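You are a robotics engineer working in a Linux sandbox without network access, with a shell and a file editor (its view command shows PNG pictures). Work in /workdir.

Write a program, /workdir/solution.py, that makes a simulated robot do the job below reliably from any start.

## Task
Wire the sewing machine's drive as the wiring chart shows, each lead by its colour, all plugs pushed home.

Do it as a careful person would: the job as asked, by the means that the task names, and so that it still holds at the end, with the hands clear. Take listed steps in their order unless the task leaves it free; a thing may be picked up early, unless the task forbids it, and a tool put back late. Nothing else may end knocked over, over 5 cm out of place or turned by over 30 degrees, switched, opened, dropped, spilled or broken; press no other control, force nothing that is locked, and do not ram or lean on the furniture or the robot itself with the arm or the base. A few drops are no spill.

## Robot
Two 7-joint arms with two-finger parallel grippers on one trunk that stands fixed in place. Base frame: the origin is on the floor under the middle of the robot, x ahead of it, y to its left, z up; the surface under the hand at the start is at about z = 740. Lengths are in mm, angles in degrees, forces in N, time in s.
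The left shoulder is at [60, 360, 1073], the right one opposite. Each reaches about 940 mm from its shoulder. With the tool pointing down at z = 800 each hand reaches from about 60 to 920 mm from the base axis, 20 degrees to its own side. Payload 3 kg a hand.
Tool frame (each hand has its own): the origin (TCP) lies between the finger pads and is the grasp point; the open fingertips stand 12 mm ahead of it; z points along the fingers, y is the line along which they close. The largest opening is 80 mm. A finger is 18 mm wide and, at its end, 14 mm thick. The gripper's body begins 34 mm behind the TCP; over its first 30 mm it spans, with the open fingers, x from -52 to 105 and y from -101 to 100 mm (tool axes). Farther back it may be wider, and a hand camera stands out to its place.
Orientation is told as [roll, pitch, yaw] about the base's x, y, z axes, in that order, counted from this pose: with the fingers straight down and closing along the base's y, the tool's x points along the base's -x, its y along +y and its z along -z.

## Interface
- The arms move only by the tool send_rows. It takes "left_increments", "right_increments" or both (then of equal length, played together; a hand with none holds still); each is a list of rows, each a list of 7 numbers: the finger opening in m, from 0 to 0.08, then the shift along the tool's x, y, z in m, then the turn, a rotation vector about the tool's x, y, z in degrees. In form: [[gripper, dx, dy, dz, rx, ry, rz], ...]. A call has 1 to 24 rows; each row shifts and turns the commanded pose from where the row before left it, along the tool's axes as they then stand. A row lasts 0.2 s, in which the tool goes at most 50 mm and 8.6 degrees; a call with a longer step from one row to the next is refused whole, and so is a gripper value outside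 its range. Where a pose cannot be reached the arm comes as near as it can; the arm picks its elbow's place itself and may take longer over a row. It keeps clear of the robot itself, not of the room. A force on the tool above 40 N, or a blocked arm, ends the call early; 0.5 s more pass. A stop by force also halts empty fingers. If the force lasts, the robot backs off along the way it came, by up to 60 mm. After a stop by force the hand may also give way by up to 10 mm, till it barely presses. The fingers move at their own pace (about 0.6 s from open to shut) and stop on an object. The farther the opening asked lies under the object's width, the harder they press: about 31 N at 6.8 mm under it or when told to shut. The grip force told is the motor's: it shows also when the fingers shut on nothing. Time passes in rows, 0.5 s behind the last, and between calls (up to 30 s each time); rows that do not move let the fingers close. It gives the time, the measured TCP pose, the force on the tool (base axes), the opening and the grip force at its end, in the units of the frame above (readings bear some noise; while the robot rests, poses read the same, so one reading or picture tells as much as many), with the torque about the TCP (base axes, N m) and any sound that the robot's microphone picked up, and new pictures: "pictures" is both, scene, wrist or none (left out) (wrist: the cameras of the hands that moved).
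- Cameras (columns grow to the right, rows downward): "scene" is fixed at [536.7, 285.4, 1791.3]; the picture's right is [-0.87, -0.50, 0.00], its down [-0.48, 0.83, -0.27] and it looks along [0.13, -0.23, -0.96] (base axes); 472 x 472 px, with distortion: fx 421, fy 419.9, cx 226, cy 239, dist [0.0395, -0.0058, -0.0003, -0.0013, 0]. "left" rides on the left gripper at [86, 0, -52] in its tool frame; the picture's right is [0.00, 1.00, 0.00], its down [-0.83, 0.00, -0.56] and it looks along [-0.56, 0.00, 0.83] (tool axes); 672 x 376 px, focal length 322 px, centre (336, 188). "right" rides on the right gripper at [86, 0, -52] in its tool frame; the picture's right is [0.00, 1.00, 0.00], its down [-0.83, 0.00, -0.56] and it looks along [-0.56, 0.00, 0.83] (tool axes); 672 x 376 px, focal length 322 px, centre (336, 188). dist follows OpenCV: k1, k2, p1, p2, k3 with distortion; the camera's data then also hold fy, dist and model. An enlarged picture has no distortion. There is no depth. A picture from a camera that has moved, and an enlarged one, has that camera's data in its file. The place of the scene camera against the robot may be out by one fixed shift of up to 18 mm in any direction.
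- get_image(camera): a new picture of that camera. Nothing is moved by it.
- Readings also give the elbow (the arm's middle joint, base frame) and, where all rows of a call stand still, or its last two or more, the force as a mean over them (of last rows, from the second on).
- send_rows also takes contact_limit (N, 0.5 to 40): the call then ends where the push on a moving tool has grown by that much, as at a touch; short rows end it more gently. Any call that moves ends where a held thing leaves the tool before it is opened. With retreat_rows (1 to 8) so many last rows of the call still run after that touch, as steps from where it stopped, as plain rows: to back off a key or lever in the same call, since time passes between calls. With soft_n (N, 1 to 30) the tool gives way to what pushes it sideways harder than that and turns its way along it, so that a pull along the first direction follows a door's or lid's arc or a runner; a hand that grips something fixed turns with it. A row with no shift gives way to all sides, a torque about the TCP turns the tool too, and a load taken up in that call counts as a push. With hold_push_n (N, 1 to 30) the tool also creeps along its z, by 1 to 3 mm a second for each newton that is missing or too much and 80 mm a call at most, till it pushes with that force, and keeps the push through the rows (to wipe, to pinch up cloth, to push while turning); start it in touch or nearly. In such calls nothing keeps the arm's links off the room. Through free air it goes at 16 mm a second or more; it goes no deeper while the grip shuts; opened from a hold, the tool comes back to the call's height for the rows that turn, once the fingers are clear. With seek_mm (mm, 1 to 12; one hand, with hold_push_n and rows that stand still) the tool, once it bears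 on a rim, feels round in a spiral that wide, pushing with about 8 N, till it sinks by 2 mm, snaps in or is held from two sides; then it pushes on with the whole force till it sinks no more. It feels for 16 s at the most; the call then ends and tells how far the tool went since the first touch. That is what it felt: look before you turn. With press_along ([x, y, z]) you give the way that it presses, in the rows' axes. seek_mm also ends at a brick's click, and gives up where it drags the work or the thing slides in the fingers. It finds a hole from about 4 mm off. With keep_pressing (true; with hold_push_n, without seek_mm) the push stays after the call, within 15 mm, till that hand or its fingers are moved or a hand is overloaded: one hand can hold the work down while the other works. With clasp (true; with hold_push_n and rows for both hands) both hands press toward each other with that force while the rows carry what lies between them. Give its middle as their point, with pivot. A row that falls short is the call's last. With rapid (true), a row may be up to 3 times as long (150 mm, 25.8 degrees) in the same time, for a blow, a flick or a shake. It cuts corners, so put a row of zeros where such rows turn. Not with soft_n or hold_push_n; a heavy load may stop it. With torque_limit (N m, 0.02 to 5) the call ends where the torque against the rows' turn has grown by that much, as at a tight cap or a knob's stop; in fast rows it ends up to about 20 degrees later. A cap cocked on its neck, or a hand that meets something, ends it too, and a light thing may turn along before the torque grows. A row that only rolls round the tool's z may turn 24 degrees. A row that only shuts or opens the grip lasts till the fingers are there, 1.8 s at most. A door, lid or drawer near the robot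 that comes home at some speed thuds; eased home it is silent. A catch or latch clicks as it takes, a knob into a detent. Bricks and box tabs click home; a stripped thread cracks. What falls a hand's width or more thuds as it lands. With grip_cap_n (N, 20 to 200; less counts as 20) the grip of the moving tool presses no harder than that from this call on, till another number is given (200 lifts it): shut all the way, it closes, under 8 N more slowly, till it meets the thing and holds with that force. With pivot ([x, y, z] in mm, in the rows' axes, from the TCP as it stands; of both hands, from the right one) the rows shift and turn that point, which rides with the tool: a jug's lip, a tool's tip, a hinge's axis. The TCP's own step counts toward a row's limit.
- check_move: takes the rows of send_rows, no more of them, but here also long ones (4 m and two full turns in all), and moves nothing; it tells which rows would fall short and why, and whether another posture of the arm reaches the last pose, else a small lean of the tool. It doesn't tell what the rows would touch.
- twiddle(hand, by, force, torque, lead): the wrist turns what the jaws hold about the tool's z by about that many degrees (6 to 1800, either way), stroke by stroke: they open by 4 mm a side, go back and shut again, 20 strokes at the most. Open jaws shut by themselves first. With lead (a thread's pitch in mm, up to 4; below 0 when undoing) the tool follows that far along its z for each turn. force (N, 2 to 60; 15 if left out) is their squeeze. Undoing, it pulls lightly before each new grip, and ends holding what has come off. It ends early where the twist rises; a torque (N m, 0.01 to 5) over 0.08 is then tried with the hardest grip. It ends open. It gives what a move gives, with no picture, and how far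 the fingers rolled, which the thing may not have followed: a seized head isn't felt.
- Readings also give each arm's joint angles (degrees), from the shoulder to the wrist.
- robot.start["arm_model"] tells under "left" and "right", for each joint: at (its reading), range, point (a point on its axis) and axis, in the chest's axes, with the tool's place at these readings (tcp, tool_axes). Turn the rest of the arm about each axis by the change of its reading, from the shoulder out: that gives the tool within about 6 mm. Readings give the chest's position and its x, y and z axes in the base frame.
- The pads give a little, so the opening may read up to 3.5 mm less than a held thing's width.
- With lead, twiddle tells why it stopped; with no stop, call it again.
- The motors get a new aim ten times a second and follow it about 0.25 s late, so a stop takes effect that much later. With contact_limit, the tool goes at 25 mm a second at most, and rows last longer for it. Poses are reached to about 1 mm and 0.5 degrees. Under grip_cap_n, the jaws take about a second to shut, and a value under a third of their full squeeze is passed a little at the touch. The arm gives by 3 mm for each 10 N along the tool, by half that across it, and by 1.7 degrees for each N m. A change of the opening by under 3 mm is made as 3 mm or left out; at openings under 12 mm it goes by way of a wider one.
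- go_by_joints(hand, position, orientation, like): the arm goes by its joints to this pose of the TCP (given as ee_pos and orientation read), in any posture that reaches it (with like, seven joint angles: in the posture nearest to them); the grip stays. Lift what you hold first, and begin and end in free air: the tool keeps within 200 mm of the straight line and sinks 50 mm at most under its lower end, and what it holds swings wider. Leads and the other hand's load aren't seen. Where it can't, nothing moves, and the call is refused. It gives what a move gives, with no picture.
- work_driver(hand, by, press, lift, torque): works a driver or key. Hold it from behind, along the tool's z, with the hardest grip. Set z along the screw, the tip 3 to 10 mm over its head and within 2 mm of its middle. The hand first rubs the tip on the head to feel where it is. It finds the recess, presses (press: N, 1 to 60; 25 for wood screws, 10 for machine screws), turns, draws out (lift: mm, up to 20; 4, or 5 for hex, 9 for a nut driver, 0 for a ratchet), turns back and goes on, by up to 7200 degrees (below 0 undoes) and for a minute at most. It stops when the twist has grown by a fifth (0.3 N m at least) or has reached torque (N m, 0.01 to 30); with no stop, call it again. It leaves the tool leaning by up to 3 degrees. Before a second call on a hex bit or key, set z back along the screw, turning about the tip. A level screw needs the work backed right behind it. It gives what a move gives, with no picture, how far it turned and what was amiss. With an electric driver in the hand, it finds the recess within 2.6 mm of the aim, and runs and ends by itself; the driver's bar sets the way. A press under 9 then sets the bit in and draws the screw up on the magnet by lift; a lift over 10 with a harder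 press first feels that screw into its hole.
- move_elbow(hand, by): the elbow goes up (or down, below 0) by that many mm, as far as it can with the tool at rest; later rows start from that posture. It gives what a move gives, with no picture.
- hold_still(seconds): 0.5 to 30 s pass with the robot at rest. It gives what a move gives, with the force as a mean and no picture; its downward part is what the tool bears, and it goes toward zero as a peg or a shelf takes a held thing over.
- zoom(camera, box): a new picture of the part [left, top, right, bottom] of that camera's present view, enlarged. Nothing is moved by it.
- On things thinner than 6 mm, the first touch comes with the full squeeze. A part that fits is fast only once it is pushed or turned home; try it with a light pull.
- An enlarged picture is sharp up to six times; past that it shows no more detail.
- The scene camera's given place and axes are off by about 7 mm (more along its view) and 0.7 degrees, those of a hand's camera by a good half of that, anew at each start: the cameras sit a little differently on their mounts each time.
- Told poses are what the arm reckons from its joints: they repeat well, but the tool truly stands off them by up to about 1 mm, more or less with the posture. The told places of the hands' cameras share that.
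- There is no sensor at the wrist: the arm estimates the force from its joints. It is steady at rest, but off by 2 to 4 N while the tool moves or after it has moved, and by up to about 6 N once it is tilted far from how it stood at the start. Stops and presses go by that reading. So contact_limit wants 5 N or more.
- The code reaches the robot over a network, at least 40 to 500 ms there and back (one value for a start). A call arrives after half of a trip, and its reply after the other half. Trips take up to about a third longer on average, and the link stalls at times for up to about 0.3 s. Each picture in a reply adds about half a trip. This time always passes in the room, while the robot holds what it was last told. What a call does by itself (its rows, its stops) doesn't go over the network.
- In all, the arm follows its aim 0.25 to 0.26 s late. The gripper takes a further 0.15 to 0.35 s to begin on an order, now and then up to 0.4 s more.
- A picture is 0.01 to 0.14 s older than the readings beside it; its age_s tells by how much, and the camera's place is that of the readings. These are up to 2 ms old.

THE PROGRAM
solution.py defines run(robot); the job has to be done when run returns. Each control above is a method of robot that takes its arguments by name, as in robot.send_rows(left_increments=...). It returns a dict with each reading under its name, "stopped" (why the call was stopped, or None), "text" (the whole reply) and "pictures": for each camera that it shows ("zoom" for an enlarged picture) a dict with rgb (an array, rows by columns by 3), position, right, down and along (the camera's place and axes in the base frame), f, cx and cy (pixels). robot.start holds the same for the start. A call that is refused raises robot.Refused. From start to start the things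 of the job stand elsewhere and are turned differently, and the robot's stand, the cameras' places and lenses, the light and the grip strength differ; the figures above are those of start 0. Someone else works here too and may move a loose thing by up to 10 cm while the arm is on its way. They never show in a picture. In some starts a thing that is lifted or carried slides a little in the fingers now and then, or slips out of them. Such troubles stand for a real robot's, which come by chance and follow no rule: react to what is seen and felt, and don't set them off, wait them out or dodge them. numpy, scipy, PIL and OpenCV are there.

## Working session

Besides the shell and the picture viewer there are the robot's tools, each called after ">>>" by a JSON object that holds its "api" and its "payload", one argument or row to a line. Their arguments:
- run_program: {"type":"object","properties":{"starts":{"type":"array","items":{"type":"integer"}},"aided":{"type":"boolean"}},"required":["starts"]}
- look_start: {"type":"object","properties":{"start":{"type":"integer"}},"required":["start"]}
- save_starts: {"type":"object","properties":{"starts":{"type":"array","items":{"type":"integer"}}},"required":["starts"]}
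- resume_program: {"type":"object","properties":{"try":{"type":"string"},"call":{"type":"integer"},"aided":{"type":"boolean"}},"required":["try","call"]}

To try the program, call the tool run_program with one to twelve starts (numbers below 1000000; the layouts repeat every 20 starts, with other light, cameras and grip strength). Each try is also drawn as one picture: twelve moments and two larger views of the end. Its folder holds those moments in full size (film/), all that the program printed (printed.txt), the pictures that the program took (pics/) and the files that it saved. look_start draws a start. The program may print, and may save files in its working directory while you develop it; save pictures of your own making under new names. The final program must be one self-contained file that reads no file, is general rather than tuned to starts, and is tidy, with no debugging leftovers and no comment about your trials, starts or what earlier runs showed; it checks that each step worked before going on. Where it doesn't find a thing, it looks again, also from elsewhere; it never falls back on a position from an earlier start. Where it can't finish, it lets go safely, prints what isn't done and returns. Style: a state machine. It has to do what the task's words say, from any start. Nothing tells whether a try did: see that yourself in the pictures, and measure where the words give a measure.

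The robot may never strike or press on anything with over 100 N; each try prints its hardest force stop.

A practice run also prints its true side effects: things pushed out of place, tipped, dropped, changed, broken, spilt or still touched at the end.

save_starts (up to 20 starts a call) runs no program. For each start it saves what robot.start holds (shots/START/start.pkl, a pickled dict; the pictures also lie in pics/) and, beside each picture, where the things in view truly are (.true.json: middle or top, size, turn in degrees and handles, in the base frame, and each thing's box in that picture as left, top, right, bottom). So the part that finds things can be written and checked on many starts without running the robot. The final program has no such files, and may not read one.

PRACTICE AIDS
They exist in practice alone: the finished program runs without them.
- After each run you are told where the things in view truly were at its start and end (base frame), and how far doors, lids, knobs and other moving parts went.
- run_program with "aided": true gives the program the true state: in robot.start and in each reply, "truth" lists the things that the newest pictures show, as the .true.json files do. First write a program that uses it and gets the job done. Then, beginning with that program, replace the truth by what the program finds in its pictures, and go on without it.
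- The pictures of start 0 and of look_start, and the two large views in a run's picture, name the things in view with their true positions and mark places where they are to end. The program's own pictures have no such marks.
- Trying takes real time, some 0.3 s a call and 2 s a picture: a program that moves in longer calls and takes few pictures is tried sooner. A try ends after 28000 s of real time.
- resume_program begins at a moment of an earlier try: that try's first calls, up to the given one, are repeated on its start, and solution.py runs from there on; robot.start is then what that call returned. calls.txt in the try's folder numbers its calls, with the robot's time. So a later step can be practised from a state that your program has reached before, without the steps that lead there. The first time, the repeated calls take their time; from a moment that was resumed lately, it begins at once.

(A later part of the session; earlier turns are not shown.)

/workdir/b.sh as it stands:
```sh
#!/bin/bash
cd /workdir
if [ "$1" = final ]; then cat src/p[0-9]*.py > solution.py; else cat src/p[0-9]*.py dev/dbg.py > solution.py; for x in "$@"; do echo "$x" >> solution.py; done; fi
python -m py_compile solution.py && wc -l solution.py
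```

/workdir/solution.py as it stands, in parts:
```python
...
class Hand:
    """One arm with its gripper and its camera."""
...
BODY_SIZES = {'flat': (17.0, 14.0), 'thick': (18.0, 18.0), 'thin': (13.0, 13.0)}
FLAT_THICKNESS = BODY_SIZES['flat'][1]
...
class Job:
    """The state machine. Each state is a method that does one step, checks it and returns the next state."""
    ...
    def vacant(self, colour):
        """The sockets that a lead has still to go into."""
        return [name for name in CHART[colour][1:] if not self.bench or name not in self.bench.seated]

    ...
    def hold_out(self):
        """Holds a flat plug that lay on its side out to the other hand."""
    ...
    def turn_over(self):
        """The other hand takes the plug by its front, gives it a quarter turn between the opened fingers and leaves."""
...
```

```bash
cd /workdir && ./b.sh && cat >> solution.py <<'E'
_take = Job.take; _forced = set()
def _take2(self):
    r = _take(self); p = self.grasp.plug
    if r.__name__ == 'carry' and p.kind == 'flat' and p.colour not in _forced and (p.colour != 'yellow') == (len(self.vacant(p.colour)) == 1):
        _forced.add(p.colour); global FLAT_THICKNESS
        self.hold_out()
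        BODY_SIZES['flat'] = (14.0, 17.0); FLAT_THICKNESS = 17.0; self.over_plug -= 1.5
        c = Hand.can_reach; n = [0]
        def can(s, q, a):
            if s is self.other and np.allclose(q, s.aim[0]):
                n[0] += 1
                if n[0] == 1: return False
            return c(s, q, a)
        Hand.can_reach = can
        try: self.turn_over()
        finally: BODY_SIZES['flat'] = (17.0, 14.0); FLAT_THICKNESS = 14.0; self.over_plug += 1.5; Hand.can_reach = c
        return self.turn_over
    return r
_take2.__name__ = 'take'; Job.take = _take2
E
python -m py_compile solution.py
```

```text
1665 solution.py
```

>>> {"api": "run_program", "payload": {
  "starts": [106,112,113,115,117,119],
  "aided": true
}}

```text
start 106: the program ran to its end; ended at 1290 s after 733 calls; force stops 0; side effects: none; picture: runs/052_start106/film.png
truly, at the start (base frame, mm): red lead middle [640.0, 150.0, 743.0]; red plug middle [604.0, 9.0, 749.0], turned -30.0 degrees; red plug middle [573.0, 27.0, 749.0], turned -30.0 degrees; yellow lead middle [525.0, 142.0, 743.0]; yellow plug middle [498.0, 4.0, 747.0], turned -11.0 degrees; yellow plug middle [462.0, 11.0, 747.0], turned -11.0 degrees; green lead middle [381.0, 206.0, 724.0]; green plug middle [476.0, 103.0, 747.0], turned 36.0 degrees; green plug middle [447.0, 82.0, 747.0], turned 35.0 degrees; blue lead middle [641.0, -237.0, 744.0]; blue plug middle [665.0, -95.0, 747.0], turned -4.0 degrees; blue plug middle [632.0, -93.0, 747.0], turned 8.0 degrees; black lead middle [591.0, -202.0, 744.0]; black plug middle [572.0, -61.0, 746.0], turned 14.0 degrees; black plug middle [537.0, -69.0, 746.0], turned 16.0 degrees; white lead middle [472.0, -254.0, 743.0]
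truly, at the end (base frame, mm): red lead middle [555.0, 150.0, 754.0]; red plug middle [682.0, 255.0, 774.0], turned 90.0 degrees; red plug middle [682.0, 59.0, 774.0], turned 89.0 degrees; yellow lead middle [547.0, 175.0, 754.0]; yellow plug middle [682.0, 195.0, 774.0], turned 90.0 degrees; yellow plug middle [682.0, 97.0, 774.0], turned 90.0 degrees; green lead middle [576.0, 192.0, 757.0]; green plug middle [682.0, 365.0, 774.0], turned 91.0 degrees; green plug middle [682.0, 19.0, 774.0], turned 90.0 degrees; blue lead middle [591.0, -171.0, 757.0]; blue plug middle [682.0, -196.0, 774.0], turned -92.0 degrees; blue plug middle [682.0, -59.0, 774.0], turned -88.0 degrees; black lead middle [609.0, -179.0, 762.0]; black plug middle [681.0, -298.0, 774.0], turned -90.0 degrees; black plug middle [681.0, -20.0, 774.0], turned -90.0 degrees; white lead middle [562.0, -241.0, 755.0]
END t=1290 vacant [] tries 16 troubles 0

start 112: the program ran to its end; ended at 1454 s after 773 calls; force stops 0; side effects: none; picture: runs/052_start112/film.png
truly, at the start (base frame, mm): red lead middle [617.0, 180.0, 743.0]; red plug middle [668.0, 45.0, 749.0], turned 13.0 degrees; red plug middle [632.0, 37.0, 749.0], turned 13.0 degrees; yellow lead middle [617.0, 325.0, 744.0]; yellow plug middle [616.0, 181.0, 747.0], turned -8.0 degrees; yellow plug middle [580.0, 185.0, 747.0], turned -8.0 degrees; green lead middle [489.0, 352.0, 743.0]; green plug middle [534.0, 215.0, 747.0], turned 11.0 degrees; green plug middle [498.0, 208.0, 747.0], turned 11.0 degrees; blue lead middle [712.0, -171.0, 743.0]; blue plug middle [694.0, -25.0, 747.0], turned 29.0 degrees; blue plug middle [662.0, -43.0, 747.0], turned 29.0 degrees; black lead middle [541.0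, -183.0, 744.0]; black plug middle [602.0, -51.0, 746.0], turned -17.0 degrees; black plug middle [568.0, -46.0, 746.0], turned -18.0 degrees; white lead middle [517.0, -212.0, 744.0]
truly, at the end (base frame, mm): red lead middle [616.0, 212.0, 755.0]; red plug middle [732.0, 305.0, 774.0], turned 90.0 degrees; red plug middle [732.0, 109.0, 774.0], turned 90.0 degrees; yellow lead middle [594.0, 215.0, 754.0]; yellow plug middle [732.0, 245.0, 774.0], turned 89.0 degrees; yellow plug middle [732.0, 148.0, 774.0], turned 90.0 degrees; green lead middle [626.0, 242.0, 757.0]; green plug middle [732.0, 415.0, 774.0], turned 90.0 degrees; green plug middle [732.0, 70.0, 774.0], turned 90.0 degrees; blue lead middle [603.0, -78.0, 751.0]; blue plug middle [732.0, -147.0, 774.0], turned -91.0 degrees; blue plug middle [732.0, -8.0, 774.0], turned -89.0 degrees; black lead middle [622.0, -130.0, 760.0]; black plug middle [731.0, -248.0, 774.0], turned -90.0 degrees; black plug middle [730.0, 30.0, 774.0], turned -88.0 degrees; white lead middle [623.0, -182.0, 759.0]
END t=1453 vacant [] tries 19 troubles 3

start 113: the program ran to its end; ended at 1249 s after 761 calls; force stops 0; side effects: none; picture: runs/052_start113/film.png
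truly, at the start (base frame, mm): red lead middle [581.0, 114.0, 743.0]; red plug middle [607.0, -13.0, 749.0], turned 29.0 degrees; red plug middle [576.0, -31.0, 749.0], turned 29.0 degrees; yellow lead middle [545.0, 237.0, 743.0]; yellow plug middle [558.0, 91.0, 747.0], turned -1.0 degrees; yellow plug middle [522.0, 98.0, 747.0], turned -8.0 degrees; green lead middle [487.0, 294.0, 743.0]; green plug middle [470.0, 156.0, 747.0], turned -14.0 degrees; green plug middle [442.0, 155.0, 747.0], turned -18.0 degrees; blue lead middle [660.0, -369.0, 743.0]; blue plug middle [657.0, -223.0, 747.0], turned 8.0 degrees; blue plug middle [621.0, -231.0, 747.0], turned 8.0 degrees; black lead middle [567.0, -121.0, 743.0]; black plug middle [494.0, 1.0, 746.0], turned 38.0 degrees; black plug middle [466.0, -21.0, 746.0], turned 38.0 degrees; white lead middle [452.0, -306.0, 743.0]
truly, at the end (base frame, mm): red lead middle [554.0, 127.0, 753.0]; red plug middle [682.0, 205.0, 774.0], turned 90.0 degrees; red plug middle [682.0, 9.0, 774.0], turned 90.0 degrees; yellow lead middle [545.0, 118.0, 755.0]; yellow plug middle [682.0, 145.0, 774.0], turned 89.0 degrees; yellow plug middle [682.0, 48.0, 774.0], turned 90.0 degrees; green lead middle [575.0, 142.0, 758.0]; green plug middle [682.0, 315.0, 774.0], turned 91.0 degrees; green plug middle [682.0, -30.0, 774.0], turned 89.0 degrees; blue lead middle [548.0, -200.0, 753.0]; blue plug middle [682.0, -247.0, 774.0], turned -89.0 degrees; blue plug middle [682.0, -109.0, 774.0], turned -89.0 degrees; black lead middle [598.0, -214.0, 761.0]; black plug middle [681.0, -348.0, 774.0], turned -90.0 degrees; black plug middle [681.0, -69.0, 774.0], turned 90.0 degrees; white lead middle [562.0, -291.0, 755.0]
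END t=1249 vacant [] tries 16 troubles 2

start 115: the program ran to its end; ended at 1341 s after 760 calls; force stops 0; side effects: none; picture: runs/052_start115/film.png
truly, at the start (base frame, mm): red lead middle [713.0, 298.0, 743.0]; red plug middle [699.0, 152.0, 749.0], turned -27.0 degrees; red plug middle [667.0, 169.0, 749.0], turned -27.0 degrees; yellow lead middle [589.0, 234.0, 743.0]; yellow plug middle [560.0, 92.0, 747.0], turned -19.0 degrees; yellow plug middle [526.0, 104.0, 747.0], turned -19.0 degrees; green lead middle [497.0, 413.0, 743.0]; green plug middle [522.0, 271.0, 747.0], turned 3.0 degrees; green plug middle [486.0, 270.0, 747.0], turned 3.0 degrees; blue lead middle [642.0, -182.0, 743.0]; blue plug middle [680.0, -43.0, 747.0], turned -8.0 degrees; blue plug middle [645.0, -37.0, 747.0], turned -8.0 degrees; black lead middle [555.0, -129.0, 743.0]; black plug middle [600.0, 6.0, 746.0], turned -11.0 degrees; black plug middle [565.0, 13.0, 746.0], turned -11.0 degrees; white lead middle [492.0, -126.0, 743.0]
truly, at the end (base frame, mm): red lead middle [599.0, 253.0, 754.0]; red plug middle [732.0, 355.0, 774.0], turned 90.0 degrees; red plug middle [732.0, 159.0, 774.0], turned 90.0 degrees; yellow lead middle [592.0, 246.0, 755.0]; yellow plug middle [732.0, 295.0, 774.0], turned 90.0 degrees; yellow plug middle [732.0, 198.0, 774.0], turned 90.0 degrees; green lead middle [626.0, 293.0, 757.0]; green plug middle [732.0, 465.0, 774.0], turned 90.0 degrees; green plug middle [732.0, 120.0, 774.0], turned 90.0 degrees; blue lead middle [594.0, -32.0, 754.0]; blue plug middle [732.0, -97.0, 774.0], turned -89.0 degrees; blue plug middle [732.0, 42.0, 774.0], turned -90.0 degrees; black lead middle [611.0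, -60.0, 759.0]; black plug middle [731.0, -198.0, 774.0], turned -90.0 degrees; black plug middle [730.0, 81.0, 775.0], turned -92.0 degrees; white lead middle [611.0, -140.0, 756.0]
END t=1340 vacant [] tries 17 troubles 1

start 117: the program ran to its end; ended at 1183 s after 715 calls; force stops 0; side effects: none; picture: runs/052_start117/film.png
truly, at the start (base frame, mm): red lead middle [477.0, 154.0, 743.0]; red plug middle [546.0, 28.0, 749.0], turned 21.0 degrees; red plug middle [513.0, 14.0, 749.0], turned 21.0 degrees; yellow lead middle [398.0, 114.0, 743.0]; yellow plug middle [446.0, -25.0, 747.0], turned 15.0 degrees; yellow plug middle [410.0, -27.0, 747.0], turned 8.0 degrees; green lead middle [303.0, 191.0, 741.0]; green plug middle [365.0, 69.0, 747.0], turned 21.0 degrees; green plug middle [340.0, 47.0, 747.0], turned 13.0 degrees; blue lead middle [500.0, -362.0, 743.0]; blue plug middle [535.0, -222.0, 747.0], turned -7.0 degrees; blue plug middle [499.0, -217.0, 747.0], turned -7.0 degrees; black lead middle [449.0, -273.0, 743.0]; black plug middle [496.0, -138.0, 746.0], turned -12.0 degrees; black plug middle [461.0, -131.0, 746.0], turned -12.0 degrees; white lead middle [313.0, -375.0, 740.0]
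truly, at the end (base frame, mm): red lead middle [450.0, 113.0, 752.0]; red plug middle [582.0, 205.0, 774.0], turned 90.0 degrees; red plug middle [582.0, 9.0, 774.0], turned 90.0 degrees; yellow lead middle [507.0, 24.0, 764.0]; yellow plug middle [582.0, 145.0, 774.0], turned 90.0 degrees; yellow plug middle [582.0, 48.0, 774.0], turned 90.0 degrees; green lead middle [475.0, 142.0, 757.0]; green plug middle [582.0, 315.0, 774.0], turned 91.0 degrees; green plug middle [582.0, -30.0, 774.0], turned 89.0 degrees; blue lead middle [451.0, -199.0, 751.0]; blue plug middle [583.0, -247.0, 774.0], turned -90.0 degrees; blue plug middle [582.0, -108.0, 775.0], turned -90.0 degrees; black lead middle [460.0, -208.0, 756.0]; black plug middle [581.0, -348.0, 774.0], turned -91.0 degrees; black plug middle [581.0, -69.0, 774.0], turned -90.0 degrees; white lead middle [462.0, -291.0, 756.0]
END t=1183 vacant [] tries 14 troubles 1

start 119: the program ran to its end; ended at 1342 s after 799 calls; force stops 2, the hardest at 66 N; side effects: none; picture: runs/052_start119/film.png
truly, at the start (base frame, mm): red lead middle [709.0, 181.0, 743.0]; red plug middle [707.0, 37.0, 749.0], turned -8.0 degrees; red plug middle [671.0, 42.0, 749.0], turned -8.0 degrees; yellow lead middle [551.0, 190.0, 743.0]; yellow plug middle [556.0, 47.0, 747.0], turned -4.0 degrees; yellow plug middle [520.0, 48.0, 747.0], turned -6.0 degrees; green lead middle [580.0, 274.0, 744.0]; green plug middle [637.0, 147.0, 747.0], turned 11.0 degrees; green plug middle [599.0, 125.0, 747.0], turned 14.0 degrees; blue lead middle [709.0, -267.0, 743.0]; blue plug middle [681.0, -123.0, 747.0], turned 36.0 degrees; blue plug middle [652.0, -144.0, 747.0], turned 36.0 degrees; black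 lead middle [614.0, -171.0, 743.0]; black plug middle [640.0, -33.0, 746.0], turned 29.0 degrees; black plug middle [609.0, -50.0, 746.0], turned 29.0 degrees; white lead middle [496.0, -166.0, 743.0]
truly, at the end (base frame, mm): red lead middle [602.0, 214.0, 752.0]; red plug middle [732.0, 305.0, 774.0], turned 90.0 degrees; red plug middle [732.0, 109.0, 774.0], turned 90.0 degrees; yellow lead middle [600.0, 211.0, 755.0]; yellow plug middle [732.0, 245.0, 774.0], turned 90.0 degrees; yellow plug middle [732.0, 148.0, 774.0], turned 90.0 degrees; green lead middle [626.0, 242.0, 757.0]; green plug middle [732.0, 415.0, 774.0], turned 90.0 degrees; green plug middle [732.0, 70.0, 774.0], turned 90.0 degrees; blue lead middle [601.0, -96.0, 751.0]; blue plug middle [732.0, -147.0, 774.0], turned -90.0 degrees; blue plug middle [732.0, -8.0, 774.0], turned -89.0 degrees; black lead middle [618.0, -95.0, 756.0]; black plug middle [730.0, -248.0, 774.0], turned -91.0 degrees; black plug middle [731.0, 31.0, 774.0], turned -89.0 degrees; white lead middle [611.0, -191.0, 757.0]
END t=1341 vacant [] tries 18 troubles 1
```

```bash
cd /workdir; n=$(ls runs | tail -1 | cut -c1-3); for r in runs/${n}_start*; do echo == $r; grep -E -A0 "TURNED|PRINT|UNHOOK|SHED|REFUSED|behind" $r/log.txt | cut -c1-140 | awk '{$1="";printf "%s;", $0}'; echo; grep -A40 "TURNED w 1[67]" $r/log.txt | grep -E "face hold|NOTE push_home" | cut -c1-100 | awk '{$1="";printf "%s;", $0}'; echo; done
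```

```text
== runs/052_start106
 c355 NOTE TURNED w 13.2;; c369 NOTE TURNED w 16.2;; c564 NOTE TURNED w 13.3;; c578 NOTE TURNED w 16.2;; c640 NOTE TURNED w 13.2;; c654 NOTE TURNED w 16.2;
 c384 NOTE face hold 8.8 enter; c394 NOTE push_home n9 [13. 0.3 0. ] snap; c593 NOTE face hold 9.5 enter; c602 NOTE push_home n8 [13.2 0.3 -0.1] snap; c669 NOTE face hold 11.1 enter; c677 NOTE push_home n7 [12.7 0.4 1. ] snap;
== runs/052_start112
 c17 PRINT approach: the white plug is not where it was seen;; c363 NOTE TURNED w 13.1;; c377 NOTE TURNED w 16.1;; c384 REFUSED go_by_joints it found no way there; nothing moved; c385 REFUSED go_by_joints it found no way there; nothing moved; c386 REFUSED go_by_joints it found no way there; nothing moved;; c494 NOTE TURNED w 13.1;; c508 NOTE TURNED w 16.1;; c546 PRINT approach: the white plug is not where it was seen;; c580 NOTE TURNED w 13.3;; c594 NOTE TURNED w 16.1;; c673 PRINT approach: the white plug is not where it was seen;
 c395 NOTE face hold 21.8 enter; c404 NOTE push_home n8 [13.1 0.2 -1.1] snap; c523 NOTE face hold 8.5 enter; c531 NOTE push_home n7 [13.2 0.1 0.1] snap; c609 NOTE face hold 3.2 enter; c613 NOTE push_home n2 [13.2 -0.3 2.1] snap;
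== runs/052_start113
 c16 PRINT approach: the white plug is not where it was seen;; c326 NOTE TURNED w 13.2;; c340 NOTE TURNED w 16.2;; c404 NOTE TURNED w 13.5;; c418 NOTE TURNED w 16.2;; c481 NOTE TURNED w 13.5;; c495 NOTE TURNED w 16.2;; c628 PRINT approach: the white plug is not where it was seen;; c724 STATE reach_behind right;; c727 STATE push_from_behind right;; c751 NOTE behind [-40.5 -0.2 5.6];
 c355 NOTE face hold 10.5 enter; c365 NOTE push_home n9 [12.9 -0.5 0.2] snap; c433 NOTE face hold 9.1 enter; c441 NOTE push_home n7 [13.3 0. 0.1] snap; c510 NOTE face hold 10.3 enter; c520 NOTE push_home n9 [13.1 -0.3 0.8] snap;
== runs/052_start115
 c352 NOTE TURNED w 13.3;; c368 NOTE TURNED w 16.3;; c407 PRINT approach: the white plug is not where it was seen;; c490 NOTE TURNED w 13.3;; c506 NOTE TURNED w 16.3;; c568 NOTE TURNED w 13.3;; c582 NOTE TURNED w 16.2;
 c383 NOTE face hold 7.6 enter; c392 NOTE push_home n8 [12.8 0. -0.1] snap; c521 NOTE face hold 8.5 enter; c529 NOTE push_home n7 [13.1 0.3 0.1] snap; c597 NOTE face hold 17.9 enter; c608 NOTE push_home n10 [13. -0.1 0.2] snap;
== runs/052_start117
 c239 PRINT move_aside: the left hand is held up at [455. 122. 781.];; c319 NOTE TURNED w 13.2;; c334 NOTE TURNED w 16.2;; c445 NOTE TURNED w 13.2;; c460 NOTE TURNED w 16.2;; c617 NOTE TURNED w 13.2;; c631 NOTE TURNED w 16.2;
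 c349 NOTE face hold 9.7 enter; c360 NOTE push_home n10 [13.2 0.2 1.2] snap; c477 NOTE face hold 9.9 enter; c487 NOTE push_home n8 [13. 0.7 1.3] snap; c646 NOTE face hold 9.5 enter; c655 NOTE push_home n8 [12.9 -0.2 0.7] snap;
== runs/052_start119
 c352 NOTE TURNED w 13.2;; c366 NOTE TURNED w 16.2;; c474 NOTE TURNED w 13.2;; c488 NOTE TURNED w 16.2;; c555 PRINT take: the right fingers were stopped as they shut;; c594 NOTE TURNED w 13.5;; c608 NOTE TURNED w 15.9;; c731 STATE push_from_behind right;; c743 NOTE behind [-41.3 0.6 6. ] snap;
 c381 NOTE face hold 8.5 enter; c390 NOTE push_home n8 [13.1 0.1 -0.6] snap; c503 NOTE face hold 9.1 enter; c512 NOTE push_home n8 [13.2 0.7 0.2] snap;
```

```bash
cd /workdir && ls && cat b.sh && ls src && wc -l src/* && ls runs | tail -20
```

```text
__pycache__
b.sh
dev
pics
runs
shots
solution.py
src
start0
v
#!/bin/bash
cd /workdir
if [ "$1" = final ]; then cat src/p[0-9]*.py > solution.py; else cat src/p[0-9]*.py dev/dbg.py > solution.py; for x in "$@"; do echo "$x" >> solution.py; done; fi
python -m py_compile solution.py && wc -l solution.py
p0_head.py
p1_arm.py
p2_hand.py
p3_sockets.py
p4_plugs.py
p5_plan.py
p6_job.py
   70 src/p0_head.py
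   76 src/p1_arm.py
  256 src/p2_hand.py
  136 src/p3_sockets.py
  210 src/p4_plugs.py
  242 src/p5_plan.py
  604 src/p6_job.py
 1594 total
044_start104
044_start105
044_start106
044_start107
044_start108
044_start109
044_start110
044_start111
046_start106
047_start106
048_start106
049_start106
050_start106
051_start106
052_start106
052_start112
052_start113
052_start115
052_start117
052_start119
```

```bash
cd /workdir && grep -n -i "force" runs/052_start119/log.txt | head -20; ls runs/052_start119
```

```text
665: 937.2 c555     send r  [580.8, -148.8, 755.8] [0.1, -30.0, 136.1] F [0.1, -0.9, 0.9] T [0.26, 0.05, -0.07] w 16.2 41.9 J [   1   42   16  109   20   48 -138] stopped in row 3 (right): the force on the tool passed its limit at 66 N 
882:1246.4 c742     send r  [703.4, -47.6, 779.9] [0.0, -30.2, 0.3] F [-4.3, -0.1, -2.2] T [-0.09, -0.43, -0.09] w 9.0 0.1 J [ 49  51 -23 104   3   2  35] heard: snap|stopped in row 1 (right): the force on the tool passed its limit at 40 N 
001_survey.pkl
002_survey.pkl
003_survey.pkl
004_survey.pkl
005_look.pkl
006_approach.pkl
007_look.pkl
008_approach.pkl
009_look.pkl
010_approach.pkl
011_look.pkl
012_approach.pkl
013_look.pkl
014_approach.pkl
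015_look.pkl
016_survey.pkl
017_survey.pkl
018_survey.pkl
019_survey.pkl
020_look.pkl
021_approach.pkl
022_look.pkl
023_approach.pkl
024_look.pkl
025_approach.pkl
026_look.pkl
027_approach.pkl
028_look.pkl
029_approach.pkl
030_look.pkl
031_look.pkl
032_approach.pkl
033_look.pkl
034_look.pkl
035_approach.pkl
036_look.pkl
037_approach.pkl
038_look.pkl
039_look.pkl
040_approach.pkl
041_look.pkl
042_approach.pkl
043_look.pkl
044_look.pkl
045_approach.pkl
046_look.pkl
047_look.pkl
048_approach.pkl
049_look.pkl
050_approach.pkl
051_check.pkl
052_check.pkl
calls.txt
film
film.png
log.txt
model.pk
pics
printed.txt
solution.py
```

```bash
cd /workdir && sed -n 640,690p runs/052_start119/log.txt | cut -c1-220
```

```text
 910.6 c541     send l {'contact_limit': 10} [620.4, 185.8, 980.1] [0.1, 0.0, -40.2] F [-1.8, -0.4, -0.8] w 39.8 0.1 J [ 17  12   0 117   0  51 -23] 
 910.6 c541 STATE look left
 912.3 c542     go_b l  [622.1, 199.2, 1030.5] [-0.2, 20.9, -0.2] F [-0.2, -0.8, -1.2] w 39.8 0.0 J [ 7 21  9 94  2 86 15] 
 912.3 c543     pic 038_look
 912.3 c543 STATE choose left
 912.3 c543   plugs yellow(519.1 50.8 -96 m0.83) red(636.8 182.8 -51 m0.97) blue(572.1 -142.6 139 m0.71) white(493.0 -48.2 86 m0.67)
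 912.3 c543   grasp -> change_hands cpu 0.8
 912.3 c543 STATE change_hands left
 916.9 c544     go_b l  [349.5, 479.7, 1079.8] [-0.1, -0.1, 0.2] F [-0.6, -1.8, -0.1] w 39.8 0.0 J [-23 -44   1 157   1  68 -23] 
 916.9 c544 STATE look right
 919.4 c545     go_b r  [486.2, -291.5, 1055.0] [-0.4, 10.2, 0.1] F [-0.8, -0.3, -0.5] w 31.7 0.0 J [ -9 -14  17 134   5  70   5] 
 921.5 c546     go_b r  [622.0, -101.4, 1030.9] [-0.1, 20.9, -0.2] F [-2.3, -1.4, -0.1] w 31.7 0.1 J [ 8 28 18 85  1 88 25] 
 921.5 c547     pic 039_look
 921.5 c547 STATE choose right
 921.5 c547   plugs yellow(520.5 49.4 -97 m0.81) red(637.0 181.5 -50 m0.84) blue(573.4 -143.1 136 m0.97) white(494.3 -48.7 87 m0.88)
 921.5 c547   grasp blue(573.4 -143.1 136 m0.97) BEHIND (580 -149 136) sk0 ln30 op25 c0.4 5 cpu 0.4
 921.5 c547 STATE approach right
 928.5 c548     go_b r  [579.7, -149.2, 865.7] [0.1, -29.8, 136.1] F [-3.0, -0.8, -1.9] w 31.7 0.1 J [  -1   28   17  113   20   58 -134] 
 930.1 c549     send r  [579.6, -148.7, 815.2] [0.1, -29.9, 136.1] F [-1.1, -1.0, 0.3] w 0.0 32.3 J [   0   34   17  112   20   53 -136] 
 930.1 c550     pic 040_approach
 930.1 c550 STATE straddle right
 932.7 c552     send r {'contact_limit': 10} [580.1, -148.9, 774.2] [0.1, -29.9, 136.1] F [-2.9, -0.9, -1.9] w 0.0 32.4 J [   1   39   16  110   20   50 -137] 
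 933.9 c553     send r  [580.0, -149.0, 774.1] [0.1, -29.9, 136.1] F [-3.0, -0.9, -2.1] w 25.0 0.0 J [   1   39   16  110   20   50 -137] 
 933.9 c553 STATE take right
 935.9 c554     send r {'contact_limit': 8} [580.5, -149.1, 755.3] [0.1, -29.8, 136.1] F [-0.8, -0.1, 1.6] w 25.0 0.2 J [   1   42   16  110   20   48 -138] 
 937.2 c555     send r  [580.8, -148.8, 755.8] [0.1, -30.0, 136.1] F [0.1, -0.9, 0.9] T [0.26, 0.05, -0.07] w 16.2 41.9 J [   1   42   16  109   20   48 -138] stopped in row 3 (right): the force on the tool passed its li
 937.2 c555 PRINT take: the right fingers were stopped as they shut
 937.2 c555 STATE recover right
 938.0 c556     send r {'contact_limit': 8} [580.8, -148.8, 756.0] [0.1, -30.0, 136.1] F [-0.3, -0.5, 0.9] w 16.1 41.8 J [   1   42   16  109   20   48 -138] 
 938.8 c557     send r {'contact_limit': 8} [580.8, -148.8, 756.9] [0.1, -30.1, 136.1] F [-0.5, -0.2, -0.9] w 16.1 41.6 J [   1   42   16  110   20   48 -138] 
 940.3 c558     send r  [580.9, -148.8, 757.0] [0.1, -30.0, 136.1] F [-0.8, -0.2, -0.8] w 25.1 0.1 J [   1   42   16  110   20   48 -138] 
 940.3 c558 STATE rise right
 942.4 c560     send r {'contact_limit': 10} [577.6, -149.1, 792.7] [0.0, -30.0, 136.1] F [-1.8, 0.9, -1.0] w 25.1 0.0 J [   0   37   16  112   20   51 -137] 
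 944.3 c562     send r {'contact_limit': 10} [577.8, -149.6, 812.5] [-0.1, 0.1, 136.1] F [-1.3, 0.4, -1.2] w 40.1 0.2 J [  20   27    2  125   -2   28 -112] 
 951.7 c564     send r {'contact_limit': 10} [576.5, -149.4, 980.0] [0.0, 0.0, 136.1] F [-1.4, 0.2, -0.8] w 40.1 0.0 J [  18    8    4  123   -1   49 -113] 
 951.7 c564 STATE look right
 955.8 c565     go_b r  [622.1, -101.1, 1030.4] [0.2, 21.0, 0.3] F [-0.9, -0.9, 0.2] w 40.1 0.1 J [10 28 16 85  1 88 24] 
 955.8 c566     pic 041_look
 955.8 c566 STATE choose right
 955.8 c566   plugs yellow(520.6 49.0 -98 m0.79) red(637.0 181.2 -49 m0.85) blue(574.9 -123.7 133 m0.92) white(494.5 -47.7 87 m0.88)
 955.8 c566   grasp blue(574.9 -123.7 133 m0.92) BEHIND (581 -130 133) sk0 ln30 op25 c0.5 5 cpu 0.4
 955.8 c566 STATE approach right
 962.1 c567     go_b r  [581.1, -130.8, 865.6] [0.0, -29.9, 133.3] F [-2.0, 1.8, -1.0] w 40.1 0.0 J [  -1   29   19  112   21   56 -131] 
 963.7 c568     send r  [581.0, -130.4, 815.2] [0.0, -29.9, 133.3] F [-2.1, -0.7, 0.0] w 0.0 31.3 J [   0   35   19  112   21   51 -132] 
 963.7 c569     pic 042_approach
 963.7 c569 STATE straddle right
 966.3 c571     send r {'contact_limit': 10} [581.7, -129.8, 774.5] [0.0, -29.9, 133.3] F [-1.7, -0.9, -1.6] w 0.0 31.6 J [   0   40   18  110   20   47 -133] 
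 967.5 c572     send r  [581.6, -129.9, 774.4] [0.0, -29.9, 133.3] F [-1.7, -1.0, -1.6] w 25.0 0.0 J [   0   40   18  110   20   47 -133] 
 967.5 c572 STATE take right
 969.5 c573     send r {'contact_limit': 8} [582.1, -129.9, 756.0] [0.1, -29.9, 133.3] F [-2.2, -2.0, 4.1] w 25.1 0.4 J [   0   43   18  109   20   46 -134] 
 971.4 c574     send r  [581.9, -130.2, 756.0] [0.4, -29.7, 133.1] F [-2.5, -2.7, 3.2] w 16.2 39.5 J [   0   43   18  109   19   46 -133] 
```

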